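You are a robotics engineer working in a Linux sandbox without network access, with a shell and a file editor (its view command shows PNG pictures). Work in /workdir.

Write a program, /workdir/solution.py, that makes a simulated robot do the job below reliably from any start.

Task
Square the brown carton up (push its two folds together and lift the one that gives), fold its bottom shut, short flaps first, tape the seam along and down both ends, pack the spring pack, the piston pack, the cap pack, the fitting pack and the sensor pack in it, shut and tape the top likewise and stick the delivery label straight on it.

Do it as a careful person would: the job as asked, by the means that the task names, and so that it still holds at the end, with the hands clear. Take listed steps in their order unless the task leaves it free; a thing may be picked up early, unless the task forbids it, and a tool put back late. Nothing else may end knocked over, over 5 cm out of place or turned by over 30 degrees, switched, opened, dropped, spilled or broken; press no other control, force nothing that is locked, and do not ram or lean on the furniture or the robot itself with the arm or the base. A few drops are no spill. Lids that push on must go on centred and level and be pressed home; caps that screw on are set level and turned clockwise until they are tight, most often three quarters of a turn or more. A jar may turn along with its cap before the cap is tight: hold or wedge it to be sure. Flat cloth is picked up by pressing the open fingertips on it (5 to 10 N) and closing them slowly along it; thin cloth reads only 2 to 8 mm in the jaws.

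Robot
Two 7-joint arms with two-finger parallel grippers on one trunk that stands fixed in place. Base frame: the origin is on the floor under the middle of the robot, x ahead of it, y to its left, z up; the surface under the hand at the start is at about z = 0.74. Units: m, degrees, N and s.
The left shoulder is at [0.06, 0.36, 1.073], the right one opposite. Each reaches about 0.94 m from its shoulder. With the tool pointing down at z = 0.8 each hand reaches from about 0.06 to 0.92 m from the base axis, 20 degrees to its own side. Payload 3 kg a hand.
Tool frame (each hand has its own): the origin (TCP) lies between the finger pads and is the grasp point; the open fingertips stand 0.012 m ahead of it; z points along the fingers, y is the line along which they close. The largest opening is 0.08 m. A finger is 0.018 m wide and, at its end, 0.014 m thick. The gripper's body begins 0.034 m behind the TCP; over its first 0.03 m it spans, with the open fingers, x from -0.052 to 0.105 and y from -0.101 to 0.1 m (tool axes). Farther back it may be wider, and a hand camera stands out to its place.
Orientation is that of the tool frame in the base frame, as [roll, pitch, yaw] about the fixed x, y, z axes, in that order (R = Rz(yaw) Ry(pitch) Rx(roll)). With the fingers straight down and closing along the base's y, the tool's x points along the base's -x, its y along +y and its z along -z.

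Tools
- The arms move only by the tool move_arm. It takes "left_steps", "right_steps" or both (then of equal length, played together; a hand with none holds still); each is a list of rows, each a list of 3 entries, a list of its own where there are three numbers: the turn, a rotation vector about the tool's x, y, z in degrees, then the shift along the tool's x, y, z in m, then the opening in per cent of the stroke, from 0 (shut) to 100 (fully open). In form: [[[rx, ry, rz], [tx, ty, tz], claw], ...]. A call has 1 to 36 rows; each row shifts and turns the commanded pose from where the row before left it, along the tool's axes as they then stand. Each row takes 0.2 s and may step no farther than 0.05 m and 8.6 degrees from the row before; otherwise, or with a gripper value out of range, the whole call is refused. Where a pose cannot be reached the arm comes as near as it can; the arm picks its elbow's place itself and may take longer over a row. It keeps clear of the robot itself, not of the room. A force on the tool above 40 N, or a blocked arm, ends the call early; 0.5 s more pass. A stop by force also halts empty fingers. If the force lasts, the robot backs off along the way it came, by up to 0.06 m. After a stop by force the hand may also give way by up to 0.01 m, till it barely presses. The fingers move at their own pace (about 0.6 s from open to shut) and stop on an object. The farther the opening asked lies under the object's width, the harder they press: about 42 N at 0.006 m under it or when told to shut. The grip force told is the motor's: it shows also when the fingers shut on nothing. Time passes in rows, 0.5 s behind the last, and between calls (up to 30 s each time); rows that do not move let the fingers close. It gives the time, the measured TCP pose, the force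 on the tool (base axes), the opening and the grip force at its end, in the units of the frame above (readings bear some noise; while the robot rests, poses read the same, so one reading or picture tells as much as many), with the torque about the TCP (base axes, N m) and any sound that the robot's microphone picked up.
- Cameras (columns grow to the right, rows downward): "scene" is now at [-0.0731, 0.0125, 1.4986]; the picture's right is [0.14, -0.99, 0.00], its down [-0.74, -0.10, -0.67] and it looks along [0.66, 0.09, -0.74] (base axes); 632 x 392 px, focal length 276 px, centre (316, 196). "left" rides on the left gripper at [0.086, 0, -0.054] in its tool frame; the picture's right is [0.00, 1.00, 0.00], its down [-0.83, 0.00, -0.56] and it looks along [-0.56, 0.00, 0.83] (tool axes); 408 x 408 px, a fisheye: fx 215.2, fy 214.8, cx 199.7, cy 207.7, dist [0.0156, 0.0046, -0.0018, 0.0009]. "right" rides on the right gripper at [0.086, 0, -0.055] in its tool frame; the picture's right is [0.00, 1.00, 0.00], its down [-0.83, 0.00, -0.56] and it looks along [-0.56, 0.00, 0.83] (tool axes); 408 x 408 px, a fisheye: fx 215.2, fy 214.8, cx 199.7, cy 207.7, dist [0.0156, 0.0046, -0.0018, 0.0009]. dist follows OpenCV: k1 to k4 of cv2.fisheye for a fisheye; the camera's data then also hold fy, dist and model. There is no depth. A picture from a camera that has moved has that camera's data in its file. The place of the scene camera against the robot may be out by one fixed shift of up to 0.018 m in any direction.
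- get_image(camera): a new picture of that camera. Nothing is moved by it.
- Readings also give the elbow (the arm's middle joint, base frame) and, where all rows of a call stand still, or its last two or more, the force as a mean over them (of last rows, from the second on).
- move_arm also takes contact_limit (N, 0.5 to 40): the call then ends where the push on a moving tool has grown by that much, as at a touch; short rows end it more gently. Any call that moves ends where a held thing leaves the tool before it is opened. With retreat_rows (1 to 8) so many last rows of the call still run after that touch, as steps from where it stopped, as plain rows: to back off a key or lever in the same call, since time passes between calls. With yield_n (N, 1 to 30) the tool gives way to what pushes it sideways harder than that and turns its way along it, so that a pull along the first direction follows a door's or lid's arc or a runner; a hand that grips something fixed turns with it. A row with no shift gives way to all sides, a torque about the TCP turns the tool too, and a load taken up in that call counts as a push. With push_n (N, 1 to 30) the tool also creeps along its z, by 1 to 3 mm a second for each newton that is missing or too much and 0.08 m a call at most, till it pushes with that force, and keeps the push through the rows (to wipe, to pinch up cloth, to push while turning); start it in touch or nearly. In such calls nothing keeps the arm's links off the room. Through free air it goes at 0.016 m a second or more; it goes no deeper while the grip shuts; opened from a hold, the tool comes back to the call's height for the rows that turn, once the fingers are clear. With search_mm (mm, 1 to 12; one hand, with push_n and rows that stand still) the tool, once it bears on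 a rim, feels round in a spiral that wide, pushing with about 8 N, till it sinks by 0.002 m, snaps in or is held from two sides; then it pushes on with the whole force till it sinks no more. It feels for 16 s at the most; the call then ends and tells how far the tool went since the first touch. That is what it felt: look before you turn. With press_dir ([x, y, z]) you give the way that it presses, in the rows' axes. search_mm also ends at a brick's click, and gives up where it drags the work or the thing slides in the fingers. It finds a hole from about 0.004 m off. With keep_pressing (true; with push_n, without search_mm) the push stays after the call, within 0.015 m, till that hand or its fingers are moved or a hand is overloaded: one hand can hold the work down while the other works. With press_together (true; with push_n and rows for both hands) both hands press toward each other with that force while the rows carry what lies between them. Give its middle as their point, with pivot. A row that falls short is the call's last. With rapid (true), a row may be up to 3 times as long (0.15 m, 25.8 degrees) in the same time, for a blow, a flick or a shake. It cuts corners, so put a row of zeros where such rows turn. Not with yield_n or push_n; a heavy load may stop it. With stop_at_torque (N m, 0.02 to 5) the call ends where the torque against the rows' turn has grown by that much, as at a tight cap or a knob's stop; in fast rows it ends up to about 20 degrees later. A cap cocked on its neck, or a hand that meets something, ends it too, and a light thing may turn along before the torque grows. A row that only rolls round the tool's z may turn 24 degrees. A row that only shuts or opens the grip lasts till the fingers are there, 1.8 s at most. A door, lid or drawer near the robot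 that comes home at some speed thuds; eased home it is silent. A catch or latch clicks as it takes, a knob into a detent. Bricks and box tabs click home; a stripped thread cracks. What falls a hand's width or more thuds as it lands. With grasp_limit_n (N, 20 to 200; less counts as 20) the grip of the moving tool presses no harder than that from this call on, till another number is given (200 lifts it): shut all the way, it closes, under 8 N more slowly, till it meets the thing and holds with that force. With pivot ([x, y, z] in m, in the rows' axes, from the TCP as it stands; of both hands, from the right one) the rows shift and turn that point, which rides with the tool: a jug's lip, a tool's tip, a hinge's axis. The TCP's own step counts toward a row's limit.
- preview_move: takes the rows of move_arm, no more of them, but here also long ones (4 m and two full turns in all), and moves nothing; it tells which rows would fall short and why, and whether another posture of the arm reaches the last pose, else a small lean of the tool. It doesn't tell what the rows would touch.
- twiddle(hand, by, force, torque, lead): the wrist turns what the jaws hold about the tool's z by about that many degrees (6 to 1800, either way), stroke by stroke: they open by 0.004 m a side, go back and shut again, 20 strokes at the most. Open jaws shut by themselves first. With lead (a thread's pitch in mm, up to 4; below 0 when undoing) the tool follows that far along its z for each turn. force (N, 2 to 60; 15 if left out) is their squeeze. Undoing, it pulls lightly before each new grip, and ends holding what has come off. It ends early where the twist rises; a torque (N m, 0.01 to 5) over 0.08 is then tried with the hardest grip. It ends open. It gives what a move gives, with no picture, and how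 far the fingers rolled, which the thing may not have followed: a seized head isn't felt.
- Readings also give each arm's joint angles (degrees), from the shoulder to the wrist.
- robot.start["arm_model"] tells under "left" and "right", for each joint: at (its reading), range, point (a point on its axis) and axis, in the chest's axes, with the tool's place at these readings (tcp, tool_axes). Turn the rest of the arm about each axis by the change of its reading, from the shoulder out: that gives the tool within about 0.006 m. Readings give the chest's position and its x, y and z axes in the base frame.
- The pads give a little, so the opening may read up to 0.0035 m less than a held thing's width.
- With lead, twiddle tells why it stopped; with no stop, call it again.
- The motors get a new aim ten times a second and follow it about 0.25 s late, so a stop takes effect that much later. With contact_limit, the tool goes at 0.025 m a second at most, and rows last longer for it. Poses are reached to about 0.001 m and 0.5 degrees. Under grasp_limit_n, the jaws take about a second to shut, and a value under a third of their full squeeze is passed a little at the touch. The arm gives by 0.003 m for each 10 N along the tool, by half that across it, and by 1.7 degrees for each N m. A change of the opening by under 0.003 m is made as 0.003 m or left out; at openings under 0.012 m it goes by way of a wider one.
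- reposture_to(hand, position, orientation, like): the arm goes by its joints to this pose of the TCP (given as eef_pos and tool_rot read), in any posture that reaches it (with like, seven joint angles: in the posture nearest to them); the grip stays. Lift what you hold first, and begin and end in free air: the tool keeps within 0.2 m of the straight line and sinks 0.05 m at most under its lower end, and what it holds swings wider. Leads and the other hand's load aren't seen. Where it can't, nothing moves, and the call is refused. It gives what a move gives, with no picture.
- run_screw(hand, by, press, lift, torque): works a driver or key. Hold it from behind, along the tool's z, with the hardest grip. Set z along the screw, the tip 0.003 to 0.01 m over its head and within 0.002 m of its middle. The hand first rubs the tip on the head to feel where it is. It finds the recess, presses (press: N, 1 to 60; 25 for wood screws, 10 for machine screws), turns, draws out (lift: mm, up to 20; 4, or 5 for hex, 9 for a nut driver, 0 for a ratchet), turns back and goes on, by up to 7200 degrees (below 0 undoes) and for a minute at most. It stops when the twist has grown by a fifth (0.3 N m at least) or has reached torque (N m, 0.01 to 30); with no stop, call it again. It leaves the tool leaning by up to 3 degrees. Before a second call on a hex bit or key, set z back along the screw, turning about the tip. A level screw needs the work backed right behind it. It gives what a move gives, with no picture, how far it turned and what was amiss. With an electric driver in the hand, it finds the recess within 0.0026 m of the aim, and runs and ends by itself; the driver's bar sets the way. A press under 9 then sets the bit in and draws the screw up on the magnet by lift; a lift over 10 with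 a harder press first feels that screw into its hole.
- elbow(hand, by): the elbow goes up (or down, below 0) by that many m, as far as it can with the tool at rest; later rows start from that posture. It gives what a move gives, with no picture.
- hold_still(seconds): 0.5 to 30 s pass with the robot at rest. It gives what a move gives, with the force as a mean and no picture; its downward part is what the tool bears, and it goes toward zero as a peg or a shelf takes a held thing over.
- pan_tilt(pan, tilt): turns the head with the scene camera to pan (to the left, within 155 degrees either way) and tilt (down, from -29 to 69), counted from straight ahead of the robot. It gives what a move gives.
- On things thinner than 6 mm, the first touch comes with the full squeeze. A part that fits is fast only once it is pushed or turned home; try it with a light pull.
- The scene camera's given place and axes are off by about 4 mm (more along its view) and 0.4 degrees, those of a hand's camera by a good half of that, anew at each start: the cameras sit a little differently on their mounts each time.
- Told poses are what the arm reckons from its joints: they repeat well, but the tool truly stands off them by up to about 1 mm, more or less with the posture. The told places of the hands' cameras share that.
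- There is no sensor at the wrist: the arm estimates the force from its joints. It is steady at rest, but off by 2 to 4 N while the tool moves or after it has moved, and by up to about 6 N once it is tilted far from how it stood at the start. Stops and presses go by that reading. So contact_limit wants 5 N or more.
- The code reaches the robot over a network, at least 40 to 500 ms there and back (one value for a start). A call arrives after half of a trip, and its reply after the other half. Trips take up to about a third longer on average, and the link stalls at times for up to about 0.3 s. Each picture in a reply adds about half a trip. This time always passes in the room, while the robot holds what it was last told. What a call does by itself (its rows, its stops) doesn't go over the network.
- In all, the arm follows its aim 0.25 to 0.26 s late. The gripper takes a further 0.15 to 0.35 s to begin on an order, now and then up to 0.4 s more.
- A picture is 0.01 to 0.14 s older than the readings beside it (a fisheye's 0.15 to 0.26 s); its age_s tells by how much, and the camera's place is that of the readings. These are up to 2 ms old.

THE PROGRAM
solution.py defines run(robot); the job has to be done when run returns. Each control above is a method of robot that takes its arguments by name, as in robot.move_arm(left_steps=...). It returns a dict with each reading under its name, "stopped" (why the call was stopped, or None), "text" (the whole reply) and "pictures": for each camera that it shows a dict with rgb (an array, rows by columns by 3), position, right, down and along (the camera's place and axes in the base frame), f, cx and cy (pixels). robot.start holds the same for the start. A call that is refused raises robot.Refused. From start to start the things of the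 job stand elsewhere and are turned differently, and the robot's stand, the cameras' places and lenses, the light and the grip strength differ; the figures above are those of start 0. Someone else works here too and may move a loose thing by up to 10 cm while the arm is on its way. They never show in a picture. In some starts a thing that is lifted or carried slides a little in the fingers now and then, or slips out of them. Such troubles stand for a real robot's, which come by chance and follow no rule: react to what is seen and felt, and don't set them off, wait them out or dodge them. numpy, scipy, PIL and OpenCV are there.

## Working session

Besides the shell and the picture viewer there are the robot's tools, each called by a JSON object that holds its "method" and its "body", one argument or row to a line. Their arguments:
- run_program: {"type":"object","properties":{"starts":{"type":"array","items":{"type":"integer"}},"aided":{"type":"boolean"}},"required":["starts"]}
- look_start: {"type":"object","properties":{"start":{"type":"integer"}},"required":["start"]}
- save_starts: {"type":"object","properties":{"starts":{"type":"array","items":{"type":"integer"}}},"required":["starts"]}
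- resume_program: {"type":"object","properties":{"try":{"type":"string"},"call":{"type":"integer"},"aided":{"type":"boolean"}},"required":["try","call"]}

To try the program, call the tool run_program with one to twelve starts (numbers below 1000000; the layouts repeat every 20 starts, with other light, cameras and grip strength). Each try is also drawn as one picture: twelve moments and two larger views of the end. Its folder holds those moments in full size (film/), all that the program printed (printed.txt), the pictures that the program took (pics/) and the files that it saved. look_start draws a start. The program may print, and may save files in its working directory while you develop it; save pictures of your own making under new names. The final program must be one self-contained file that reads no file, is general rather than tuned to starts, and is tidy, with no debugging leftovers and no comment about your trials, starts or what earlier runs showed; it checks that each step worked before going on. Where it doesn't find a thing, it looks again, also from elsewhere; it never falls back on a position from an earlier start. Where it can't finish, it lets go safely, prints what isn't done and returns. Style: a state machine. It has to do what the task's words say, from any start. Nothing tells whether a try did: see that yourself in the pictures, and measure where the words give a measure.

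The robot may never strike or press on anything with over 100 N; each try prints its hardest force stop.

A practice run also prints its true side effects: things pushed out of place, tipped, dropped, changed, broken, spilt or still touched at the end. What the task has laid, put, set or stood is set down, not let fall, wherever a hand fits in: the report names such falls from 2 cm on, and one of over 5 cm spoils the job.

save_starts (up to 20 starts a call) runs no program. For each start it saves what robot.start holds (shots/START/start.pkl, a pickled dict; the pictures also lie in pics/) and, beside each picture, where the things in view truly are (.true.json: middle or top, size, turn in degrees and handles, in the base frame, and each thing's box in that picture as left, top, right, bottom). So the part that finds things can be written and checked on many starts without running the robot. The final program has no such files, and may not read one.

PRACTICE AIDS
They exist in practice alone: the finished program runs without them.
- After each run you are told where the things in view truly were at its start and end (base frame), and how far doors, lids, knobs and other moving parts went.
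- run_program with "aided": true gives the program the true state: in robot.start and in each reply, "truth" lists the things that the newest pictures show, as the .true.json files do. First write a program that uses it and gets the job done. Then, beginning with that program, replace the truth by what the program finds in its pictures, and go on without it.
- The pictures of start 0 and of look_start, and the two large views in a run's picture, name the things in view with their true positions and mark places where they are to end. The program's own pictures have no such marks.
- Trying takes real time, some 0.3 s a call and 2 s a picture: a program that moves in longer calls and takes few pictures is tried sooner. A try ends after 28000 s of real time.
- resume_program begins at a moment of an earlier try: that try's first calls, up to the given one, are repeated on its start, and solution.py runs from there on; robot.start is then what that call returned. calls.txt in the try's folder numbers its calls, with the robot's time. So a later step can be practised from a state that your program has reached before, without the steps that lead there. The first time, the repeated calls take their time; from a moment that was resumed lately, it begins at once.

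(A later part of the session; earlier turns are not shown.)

View /tmp/m.jpg

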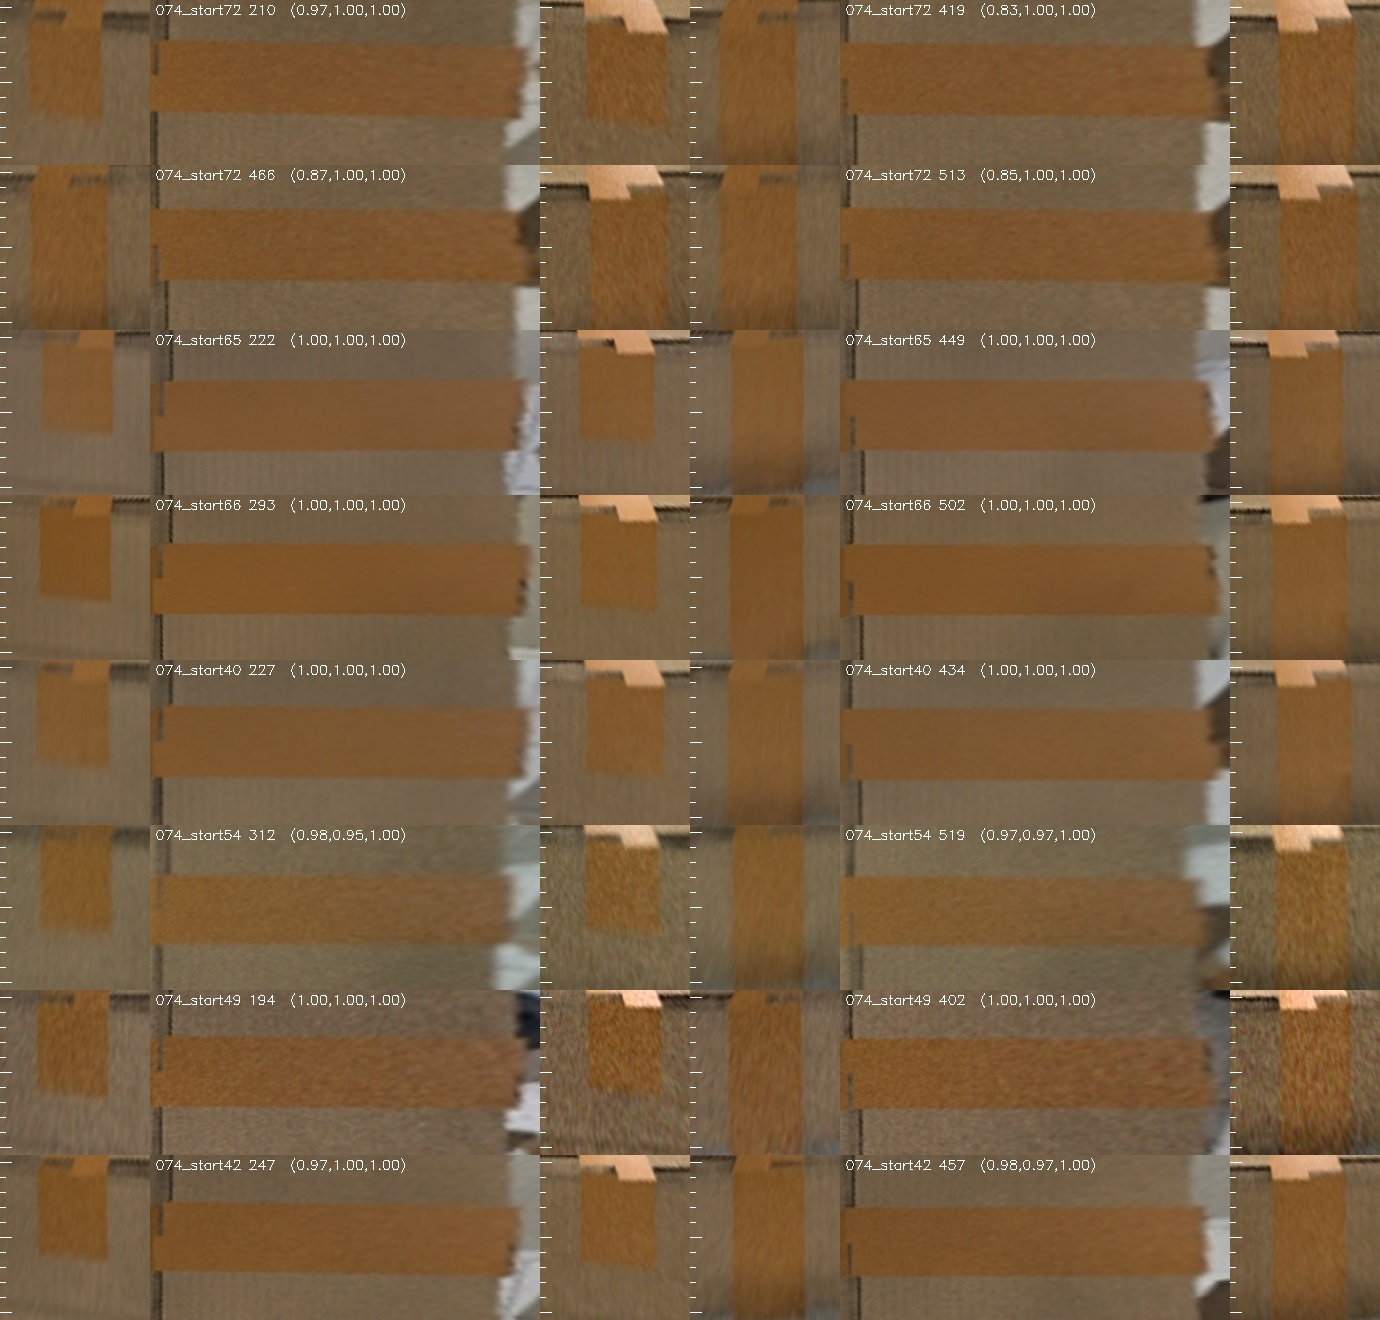

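```bash
cd /workdir; ls; wc -l src/*
```

```text
build
dev
last
lg
pics
runs
shots
solution.py
src
st
start0
v
   306 src/00_base.py
   398 src/10_vision.py
   239 src/20_poses.py
   171 src/30_arms.py
   328 src/40_scene.py
   723 src/50_job.py
  2165 total
```

```bash
cd /workdir; cat src/00_base* src/20_poses*
```

```text
"""Erects a carton, tapes its bottom, packs it, tapes its top and labels it.

The job is a state machine (class Job). Each state looks with the hand cameras,
acts, checks the result and names the next state. Units: m, degrees, N.
"""
import collections
import copy
import functools
import itertools
import math
from typing import NamedTuple

import cv2
import numpy as np
from scipy.spatial.transform import Rotation

# ---------------------------------------------------------------- geometry

X, Y, Z = np.eye(3)
HANDS = ("left", "right")
SIDE = {"left": 1, "right": -1}


def vec(*numbers):
    return np.array(numbers, float)


def unit(v):
    return v / np.linalg.norm(v)


def sin(degrees):
    return math.sin(math.radians(degrees))


def cos(degrees):
    return math.cos(math.radians(degrees))


def wrap(degrees, period=360):
    return (degrees + period / 2) % period - period / 2


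def heading(yaw):
    return vec(cos(yaw), sin(yaw), 0)


def turn(axis, degrees):
    return Rotation.from_rotvec(axis * degrees, degrees=True).as_matrix()


def aim(fingers, camera):
    """Tool axes with the fingers along one direction and the camera toward another."""
    z = unit(fingers)
    x = unit(camera - z * (camera @ z))
    return np.column_stack([x, np.cross(z, x), z])


def leaning(toward, degrees):
    """The direction straight down, leant toward a level direction."""
    return -Z * cos(degrees) + toward * sin(degrees)


def sweep(first, last, step):
    """Evenly spaced values after the first, up to and including the last."""
    return np.linspace(first, last, 1 + max(1, math.ceil(abs(last - first) / step)))[1:]


class Pose(NamedTuple):
    """Where a tool is to be; an opening of None leaves the jaws as they are."""
    at: np.ndarray
    axes: np.ndarray
    opening: float = None

    def shifted(self, by):
        return self._replace(at=self.at + by)

    def backed(self, by):
        return self.shifted(-by * self.axes[:, 2])

    def at_height(self, z):
        return self.shifted((z - self.at[2]) * Z)

    def opened(self, opening):
        return self._replace(opening=opening)


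def placing(tool_point, at, axes, opening=None):
    """The pose that brings a point of the tool to a place."""
    return Pose(at - axes @ tool_point, axes, opening)


class Spot(NamedTuple):
    """Where a thing stands on the table and which way its long axis points."""
    x: float
    y: float
    yaw: float

    @property
    def along(self):
        return heading(self.yaw)

    @property
    def left(self):
        return heading(self.yaw + 90)

    def point(self, along=0.0, left=0.0, height=0.0):
        return vec(self.x, self.y, TABLE + height) + along * self.along + left * self.left

    def local(self, points):
        return (points - self.point()) @ np.column_stack([self.along, self.left, Z])

    def shifted(self, by):
        return Spot(self.x + by[0], self.y + by[1], self.yaw)

    def distance(self, other):
        return math.hypot(self.x - other.x, self.y - other.y)


class Block(NamedTuple):
    """An upright box, given by its ranges in the axes of a spot."""
    spot: Spot
    along: tuple
    left: tuple
    height: tuple

    def faces(self):
        corners = np.array([self.spot.point(*c) for c in itertools.product(self.along, self.left, self.height)])
        return corners[[[0, 1, 3, 2], [4, 5, 7, 6], [0, 1, 5, 4], [2, 3, 7, 6], [0, 2, 6, 4], [1, 3, 7, 5]]]

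    def rim(self, height=None):
        """Points all round the block's top."""
        top = self.faces()[5]
        points = np.vstack([np.linspace(a, b, 2 + int(np.linalg.norm(b - a) / 0.01))
                            for a, b in zip(top, np.roll(top, 1, 0))])
        return points if height is None else points * vec(1, 1, 0) + (TABLE + height) * Z

    def clearance(self, points):
        """Distance of the nearest point from the room that the block and its shadow take up."""
        low = vec(self.along[0], self.left[0], -1)
        high = vec(self.along[1], self.left[1], self.height[1])
        local = self.spot.local(points)
        return np.maximum(low - local, local - high).max(-1).min()

    def gap(self, other):
        """Distance between the footprints of two blocks."""
        return min(self.clearance(other.rim(0)), other.clearance(self.rim(0)))


def span(size):
    return -size / 2, size / 2


# ------------------------------------------------- measures of the things

TABLE = 0.74
CARD = 0.0035
LENGTH, WIDTH, WALL, FLAP = 0.24, 0.16, 0.101, 0.08
SLEEVE = WALL + 2 * FLAP
HINGE = {True: 0.1035, False: 0.182}    # upper long creases over the table: upright or bottom up
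SHORT_DROP = 0.004                      # the short flaps' creases lie this much lower
FLAT, FLAT_SKEW = (0.401, SLEEVE, 0.008), 2
FEEDER = (0.118, 0.12, 0.075)
LABEL_PANEL, LABEL_WIDTH = 0.038, 0.076
FEEDER_EDGE = -0.033                    # the edge that the label overhangs, from the label's middle


class Pack(NamedTuple):
    """A pack's measures as it lies, its spot if that is known, and the height of what it lies on."""
    name: str
    length: float
    width: float
    height: float
    colour: tuple
    spot: Spot = None
    floor: float = 0.0

    @property
    def top(self):
        return self.floor + self.height

    def at(self, spot):
        return self._replace(spot=spot)

    def shifted(self, by):
        return self.at(self.spot.shifted(by))

    def block(self):
        return Block(self.spot, span(self.length), span(self.width), (self.floor, self.top))

    def ways_to_lie(self):
        a, b, c = sorted(self[1:4], reverse=True)
        return [Pack(self.name, *size, *self[4:]) for size in ((a, b, c), (a, c, b), (b, c, a))]


# Colours are (warmth, greenness): log ratios of the channels, counted from the table's.
CARD_COLOUR, RED, WHITE = (0.335, 0.02), (0.75, -0.48), (-0.14, -0.02)
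PACKS = (Pack("spring pack", 0.060, 0.045, 0.032, (1.2, 0.45)),
         Pack("piston pack", 0.070, 0.050, 0.030, (-0.85, -0.04)),
         Pack("cap pack", 0.090, 0.046, 0.042, WHITE),
         Pack("fitting pack", 0.055, 0.042, 0.030, (-0.45, 0.42)),
         Pack("sensor pack", 0.050, 0.040, 0.036, (1.2, -0.02)))


# Ranges in the tool's axes: body, cable block, camera and its bracket, flange, wrist.
HAND_PARTS = (((-0.019, 0.019), (-0.101, 0.101), (-0.1, -0.034)),
              ((-0.052, -0.028), (-0.017, 0.017), (-0.078, -0.042)),
              ((0.078, 0.107), (-0.014, 0.014), (-0.077, -0.047)),
              ((0.02, 0.08), (-0.008, 0.008), (-0.09, -0.07)),
              ((-0.04, 0.04), (-0.04, 0.04), (-0.16, -0.105)),
              ((-0.047, 0.047), (-0.047, 0.047), (-0.26, -0.16)))


def finger_parts(opening):
    return [part for s in (1, -1) for part in (
        ((-0.009, 0.009), (s * opening / 2, s * (opening / 2 + 0.014)), (-0.02, 0.0125)),
        ((-0.01, 0.01), (s * opening / 2, s * (opening / 2 + 0.026)), (-0.04, -0.012)))]


def hand_faces(pose, parts):
    faces = np.vstack([Block(Spot(0, 0, 0), *part).faces() for part in parts]) - TABLE * Z
    return faces @ pose.axes.T + pose.at


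def flat_block(spot):
    """The flat carton; its spot points from the bottom flaps to the top flaps."""
    return Block(spot, span(FLAT[1]), span(FLAT[0]), (0, FLAT[2]))


def feeder_block(label):
    """The feeder under a label, whose spot points from its free end to its far end."""
    return Block(label, (FEEDER_EDGE, FEEDER_EDGE + FEEDER[0]), span(FEEDER[1]), (0, FEEDER[2]))


def label_block(spot, height):
    return Block(spot, span(3 * LABEL_PANEL), span(LABEL_WIDTH), (height - 0.0005, height))


def leaflet_blocks(foot, right, left):
    """The leaflet leans back from its foot; steps stand in for its slope."""
    return [Block(Spot(foot, 0, 0), (0.37 * low, 0.2), (right, left), (0, low + 0.03)) for low in np.arange(0, 0.26, 0.03)]


def gun_blocks(spot):
    """Handle, roll and head of the lying tape gun; its spot points from handle to head."""
    return (Block(spot, (-0.1535, -0.022), (-0.027, -0.005), (0.014, 0.044)),
            Block(spot, (-0.016, 0.09), (-0.043, 0.063), (0, 0.058)),
            Block(spot, (0.09, 0.155), (-0.063, -0.015), (0, 0.058)))


def gun_faces(spot, side=1):
    """The gun's red parts, its handle and its roll's hub; flipped (side -1), its plate hides much of them."""
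    if side > 0:
        ring = [spot.point(0.034 + 0.0355 * cos(a), 0.01 + 0.0355 * sin(a), 0.057) for a in range(0, 360, 30)]
        handle = gun_blocks(spot)[0].faces()
    else:
        ring = [spot.point(0.034 + 0.0355 * cos(a), -0.01 - 0.0355 * sin(a), 0.052) for a in np.linspace(20, 160, 12)]
        handle = Block(spot, (-0.1535, -0.045), (0.005, 0.027), (0.011, 0.041)).faces()
        handle[..., 2] += 0.07 * spot.local(handle)[..., 0]
    return np.vstack([handle, [[ring[i], ring[i + 1], ring[10 - i], ring[11 - i]] for i in range(5)]])


def lying_faces(spot, skew):
    """The open sleeve on its front wall, the side walls at the skew angle to it."""
    rise = -spot.left * WIDTH * cos(skew) + Z * (WIDTH * sin(skew) + CARD)
    low = [spot.point(0, s * (LENGTH / 2 + CARD), 0.001) for s in (1, -1)]
    corners = [low[0], low[1], low[1] + rise, low[0] + rise]
    half = spot.along * SLEEVE / 2
    return np.array([[a - half, a + half, b + half, b - half] for a, b in zip(corners, corners[1:] + corners[:1])])


class Standing(NamedTuple):
    """The standing carton; flap angles count from vertical (0) inward to shut (90)."""
    spot: Spot
    upright: bool
    skew: float = 90.0
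    left: float = 0.0
    right: float = 0.0
    near: float = 0.0
    far: float = 0.0

    def is_splayed(self):
        return max(self.left, self.right) < -25

    def faces(self):
        spot = self.spot
        across = (WIDTH / 2 + CARD) * (spot.along * cos(self.skew) + spot.left * sin(self.skew))
        half = (LENGTH / 2 + CARD) * spot.along
        corners = [spot.point() + a * half + b * across for a, b in ((-1, 1), (1, 1), (1, -1), (-1, -1))]
        faces = [corners] if self.upright else []
        for k, angle in enumerate((self.left, self.far, self.right, self.near)):
            a, b = corners[k], corners[(k + 1) % 4]
            edge = unit(b - a)
            crease = Z * (HINGE[self.upright] + CARD * max(0, sin(angle)) - SHORT_DROP * (k % 2))
            flap = FLAP * (Z * cos(angle) + vec(edge[1], -edge[0], 0) * sin(angle))
            first, last = a + crease + CARD * edge, b + crease - CARD * edge
            faces += [[a, b, b + crease, a + crease], [first, last, last + flap, first + flap]]
        return np.array(faces)


def bounds(spot, faces):
    """The block, in the axes of a spot, that holds all the faces."""
    local = spot.local(faces.reshape(-1, 3))
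    return Block(spot, *zip(local.min(0), local.max(0)))


# ------------------------------------------------------------- hand poses
#
# "box" is the spot of the standing carton, "upright" tells whether its top is up, and a side
# is 1 (left) or -1 (right). "wall" is the spot of the wall that the lying carton rests on.

TIP, HALF_FINGER = 0.0125, 0.009        # fingertip ahead of the TCP, half a finger's width
OPEN = 0.08
GRASP_DEPTH, PACKING_TILT = 0.003, 22   # tilted so, the hand's camera clears the box's wall
DOWN = aim(-Z, -X)
GUN_TILT = 17                           # the gun's handle then rests against the camera
GUN_GRIP = (-0.037, -0.016, 0.027)      # on the handle, in the lying gun's axes
ROLLER = vec(-0.1795, -0.034, -0.002)   # from the grip, in the axes of a hand square to the gun


def watching(target, azimuth, lean=30, distance=0.3):
    """An open hand that points at a target from a compass direction, its camera on the low side."""
    return Pose(target, aim(leaning(-heading(azimuth), lean), heading(azimuth)), OPEN).backed(distance)


def park_pose(box, side):
    return watching(box.point(0, 0, 0.11), box.yaw + side * 130, 25, 0.32)


def end_views(box, upright):
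    """From these the right hand sees the near and the far end of the seam."""
    return (watching(box.point(-0.1, 0, HINGE[upright]), box.yaw - 160, 15, 0.18),
            watching(box.point(0.135, 0, HINGE[upright]), box.yaw - 25, 10, 0.13))


def aside_pose(side):
    return Pose(vec(0.5, 0.38 * side - 0.12, 1.1), DOWN, OPEN)


def flat_press(flat, rise):
    return Pose(flat.point(0, 0, FLAT[2] + rise), aim(-Z, -flat.along), OPEN).backed(TIP)


def wall_spot(flat):
    return flat.shifted(flat.left * WIDTH / 2)


def flat_spot(wall):
    return wall.shifted(-wall.left * WIDTH / 2)


def ridge(wall, skew):
    """The fold that rises as the carton opens."""
    return wall.point(0, -LENGTH / 2 - WIDTH * cos(skew) - CARD * sin(skew), 2 * CARD + WIDTH * sin(skew))


def fold_stop(wall, skew, standoff=0.0):
    """Fingers against the fold that stays down; they yield as the wall beside them rises."""
    room = max(0.0, 0.036 - 0.055 * cos(skew) / sin(skew))
    at = wall.point(0, LENGTH / 2 + 0.001 + CARD * sin(skew) + room + standoff, 0.0015)
    return placing(vec(-HALF_FINGER, 0, 0.012), at, aim(-Z, wall.left), 0.045)


def fold_push(wall, skew, depth):
    """Fingers that push the rising fold toward the other and lift it by friction."""
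    at = ridge(wall, skew) + wall.left * depth - 0.009 * Z
    return placing(vec(-HALF_FINGER, 0, 0.012), at, aim(-Z, -wall.left), 0.045)


def fold_nest(wall, skew, push, gap, roll=15):
    """One finger behind the raised fold, the other over the upper wall."""
    depth = OPEN * sin(roll) - gap
    out = max(-(depth - CARD * (1 + cos(skew))) * sin(roll) / cos(roll), -depth * cos(skew) / sin(skew))
    at = ridge(wall, skew) + wall.left * (push - out) - depth * Z
    return placing(vec(0, -OPEN / 2, TIP), at, aim(leaning(wall.left, roll), -wall.along), OPEN)


def hoist_pose(wall, skew):
    """Jaws over the near edge of the lying sleeve's upper flap."""
    at = wall.point(0.022 - SLEEVE / 2, -WIDTH * cos(skew), WIDTH * sin(skew) + 1.5 * CARD)
    return Pose(at, aim(wall.along, wall.left), 0.045)


def hanging_pose(box, skew):
    """The same grip once the sleeve hangs from that flap, now its left one."""
    at = box.point(WIDTH / 2 * cos(skew), WIDTH / 2 * sin(skew) + CARD / 2, SLEEVE - 0.022)
    return Pose(at, aim(-Z, -box.along))


def pinch_pose(box, upright, side, angle=0.0, skew=90.0, lift=0.0):
    """Jaws over the edge of a long flap; the two hands are staggered to clear each other."""
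    crease = box.point(side * (0.034 + WIDTH / 2 * cos(skew)), side * WIDTH / 2 * sin(skew), HINGE[upright] + lift)
    up = Z * cos(angle) - side * box.left * sin(angle)
    face = side * box.left * cos(angle) + Z * sin(angle)
    return Pose(crease + 0.06 * up + CARD / 2 * face, aim(-up, -box.along))


def flap_pose(crease, inward, angle, axes, radius, standoff):
    """Open fingertips on the outer face of a flap."""
    face = -inward * cos(angle) + Z * sin(angle)
    tips = crease + radius * (inward * sin(angle) + Z * cos(angle))
    tips = tips + (CARD + standoff + HALF_FINGER * abs(axes[:, 0] @ face)) * face
    return Pose(tips, axes, OPEN).backed(TIP)


def short_flap_pose(box, upright, end, angle, rise=0.0):
    """Both fingertips on the edge of the near (-1) or the far (1) short flap."""
    radius = np.interp(angle, [40, 90], [FLAP, FLAP - 0.008])
    edge = box.point(end * (LENGTH / 2 - radius * sin(angle) + CARD / 2 * cos(angle)), 0,
                     HINGE[upright] - SHORT_DROP + FLAP * cos(angle) + CARD * sin(angle) + rise)
    return Pose(edge, aim(-Z, -box.along), OPEN).backed(TIP)


def long_flap_pose(box, upright, side, angle, standoff=0.0):
    inward = -side * box.left
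    crease = box.point(-side * 0.045, side * WIDTH / 2, HINGE[upright])
    return flap_pose(crease, inward, angle, aim(leaning(inward, 47), box.left), 0.048, standoff)


def short_flaps_hold(box, upright, rise):
    """The shut fingers between the short flaps, the edge of the hand's body on both."""
    edge = box.point(0, -0.022, HINGE[upright] + rise)
    return placing(vec(-0.019, 0, -0.034), edge, aim(leaning(box.left, 48), box.left), 0.0)


def hug_pose(box, upright, side, gap):
    """The sides of the open fingertips against the upper edge of a long wall."""
    at = box.point(0, side * (WIDTH / 2 + CARD + gap), HINGE[upright] - 0.009)
    return placing(vec(-HALF_FINGER, 0, TIP), at, aim(-Z, side * box.left), OPEN)


def seam_hold(box, upright, rise):
    """One fingertip on each long flap, at the near end."""
    at = box.point(-0.078, 0, HINGE[upright] + CARD + rise)
    opening = np.interp(rise, [0.012, 0.055], [0.055, OPEN])
    return placing(vec(HALF_FINGER, 0, TIP), at, aim(leaning(box.along, 20), -box.along), opening)


def edge_hold(box, upright, rise):
    """Both fingertips on the shut left flap, clear of the seam."""
    crease = box.point(0.02, WIDTH / 2, HINGE[upright])
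    return flap_pose(crease, -box.left, 90, aim(leaning(-box.left, 35), box.left), 0.025, rise)


def gun_grasp(gun):
    return Pose(gun.point(*GUN_GRIP), aim(-Z, -gun.along) @ turn(Y, -GUN_TILT))


def gun_end_grasp(gun, side, toward):
    """Jaws on the end of the handle, the camera toward the head (1) or away from it (-1)."""
    return Pose(gun.point(-0.135, -0.016 * side, 0.029 if side > 0 else 0.018), aim(-Z, toward * gun.along), 0.045)


def gun_press(gun, side, azimuth):
    """Shut fingertips on the middle of the roll."""
    return Pose(gun.point(0.037, 0.01 * side, 0.056), aim(-Z, heading(azimuth)), 0.0).backed(TIP)


def skimming(pose):
    """The pose at the height at which the held gun just clears the table."""
    lying = gun_grasp(Spot(0, 0, 0))
    corners = (np.vstack([block.rim(h) for block in gun_blocks(Spot(0, 0, 0)) for h in block.height]) - lying.at) @ lying.axes
    return pose.at_height(TABLE + 0.025 - (corners @ pose.axes[2]).min())


def gun_axes(box, lean):
    """The axes of a hand square to the gun, whose head points down and leans to the far end."""
    head = leaning(box.along, lean)
    return np.column_stack([-head, np.cross(box.left, -head), box.left])


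def roller_pose(box, upright, along, rise, lean, slack=0.0):
    """The gun with its roller's axis so far along the seam and so high over the shut flaps.

    By the slack, the roller stands farther out of the hand than it should.
    """
    axes = gun_axes(box, lean)
    return Pose(box.point(along, 0, HINGE[upright] + CARD + rise) - axes @ (ROLLER - slack * X), axes @ turn(Y, -GUN_TILT))


def squeeze_pose(middle, box, side, roll, gap):
    """Open fingertips on a long wall; roll turns the camera from up (0) over near (-90) to down."""
    tilt = np.interp(roll, [-180, -90, -30, 0], [-8, 0, 0, 10])
    axes = aim(-side * box.left, Z * cos(roll) + box.along * sin(roll)) @ turn(Y, -tilt)
    reach = TIP * cos(tilt) + HALF_FINGER * abs(sin(tilt))
    return Pose(middle + side * box.left * (WIDTH / 2 + CARD + gap + reach), axes, OPEN)


def gripped_size(pack, turned):
    return pack.length if turned % 180 else pack.width


def pack_grasp(pack, turned, tilt):
    """Jaws on a pack's upper edge; turned by 0 or 180 they take it across its width."""
    camera = heading(pack.spot.yaw + turned)
    return Pose(pack.spot.point(0, 0, pack.height - GRASP_DEPTH), aim(leaning(camera, tilt), camera),
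                min(OPEN, gripped_size(pack, turned) + 0.018))


def drag_pose(pack, azimuth, camera, roll):
    """One open fingertip on a pack's top; the other one hangs beside it, clear of the table."""
    roll = min(roll, math.degrees(math.asin((pack.height - 0.008) / 0.091)))
    axes = aim(leaning(heading(azimuth), roll), heading(azimuth + camera))
    return placing(vec(0, math.copysign(OPEN / 2, axes[2, 1]), TIP), pack.spot.point(0, 0, pack.height), axes, OPEN)


def packing_pitch(along):
    """To get to the near end of the box, the fingers have to point there."""
    return np.interp(along, [-0.042, -0.029, -0.015], [28, 18, 0])


def packing_pose(box, pack, along, left, floor):
    """A held pack just over a floor in the box."""
    pitch = packing_pitch(along)
    axes = turn(box.left, pitch) @ aim(leaning(-box.left, PACKING_TILT), -box.left)
    rise = 0.003 + (pack.height - GRASP_DEPTH) * cos(pitch) + pack.width / 2 * sin(pitch)
    return Pose(box.point(along, left, floor + rise), axes)


def landed(box, pack, along, left, floor):
    """How the pack lies once it is let go there."""
    x, y, _ = box.point(along - np.interp(packing_pitch(along), [0, 18], [0, 0.012]), left)
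    return pack._replace(spot=Spot(x, y, box.yaw + 90), floor=floor)


def inspecting_pose(box):
    return Pose(box.point(0, 0.03, 0.25), aim(leaning(-box.left, PACKING_TILT), -box.left), OPEN)


def label_spot(box):
    """The label belongs lengthwise on one half of the top."""
    return box.shifted(-0.036 * box.left)


def label_jaw(label, height, forward, up, slope, opening):
    """The lower fingertip at a place counted from the label's first fold; the fingers slope down."""
    axes = aim(leaning(label.along, 90 - slope), label.left)
    at = label.point(forward - LABEL_PANEL / 2, 0, height + up)
    return placing(vec(0, math.copysign(opening / 2, -axes[2, 1]), TIP), at, axes, opening)


def label_press(label, height, along, lean):
    """Two fingertips side by side on the label, the hand leaning toward its far right corner."""
    outward = heading(label.yaw - 30)
    return placing(vec(HALF_FINGER, 0, TIP), label.point(along, 0, height), aim(leaning(-outward, lean), outward), 0.012)
```

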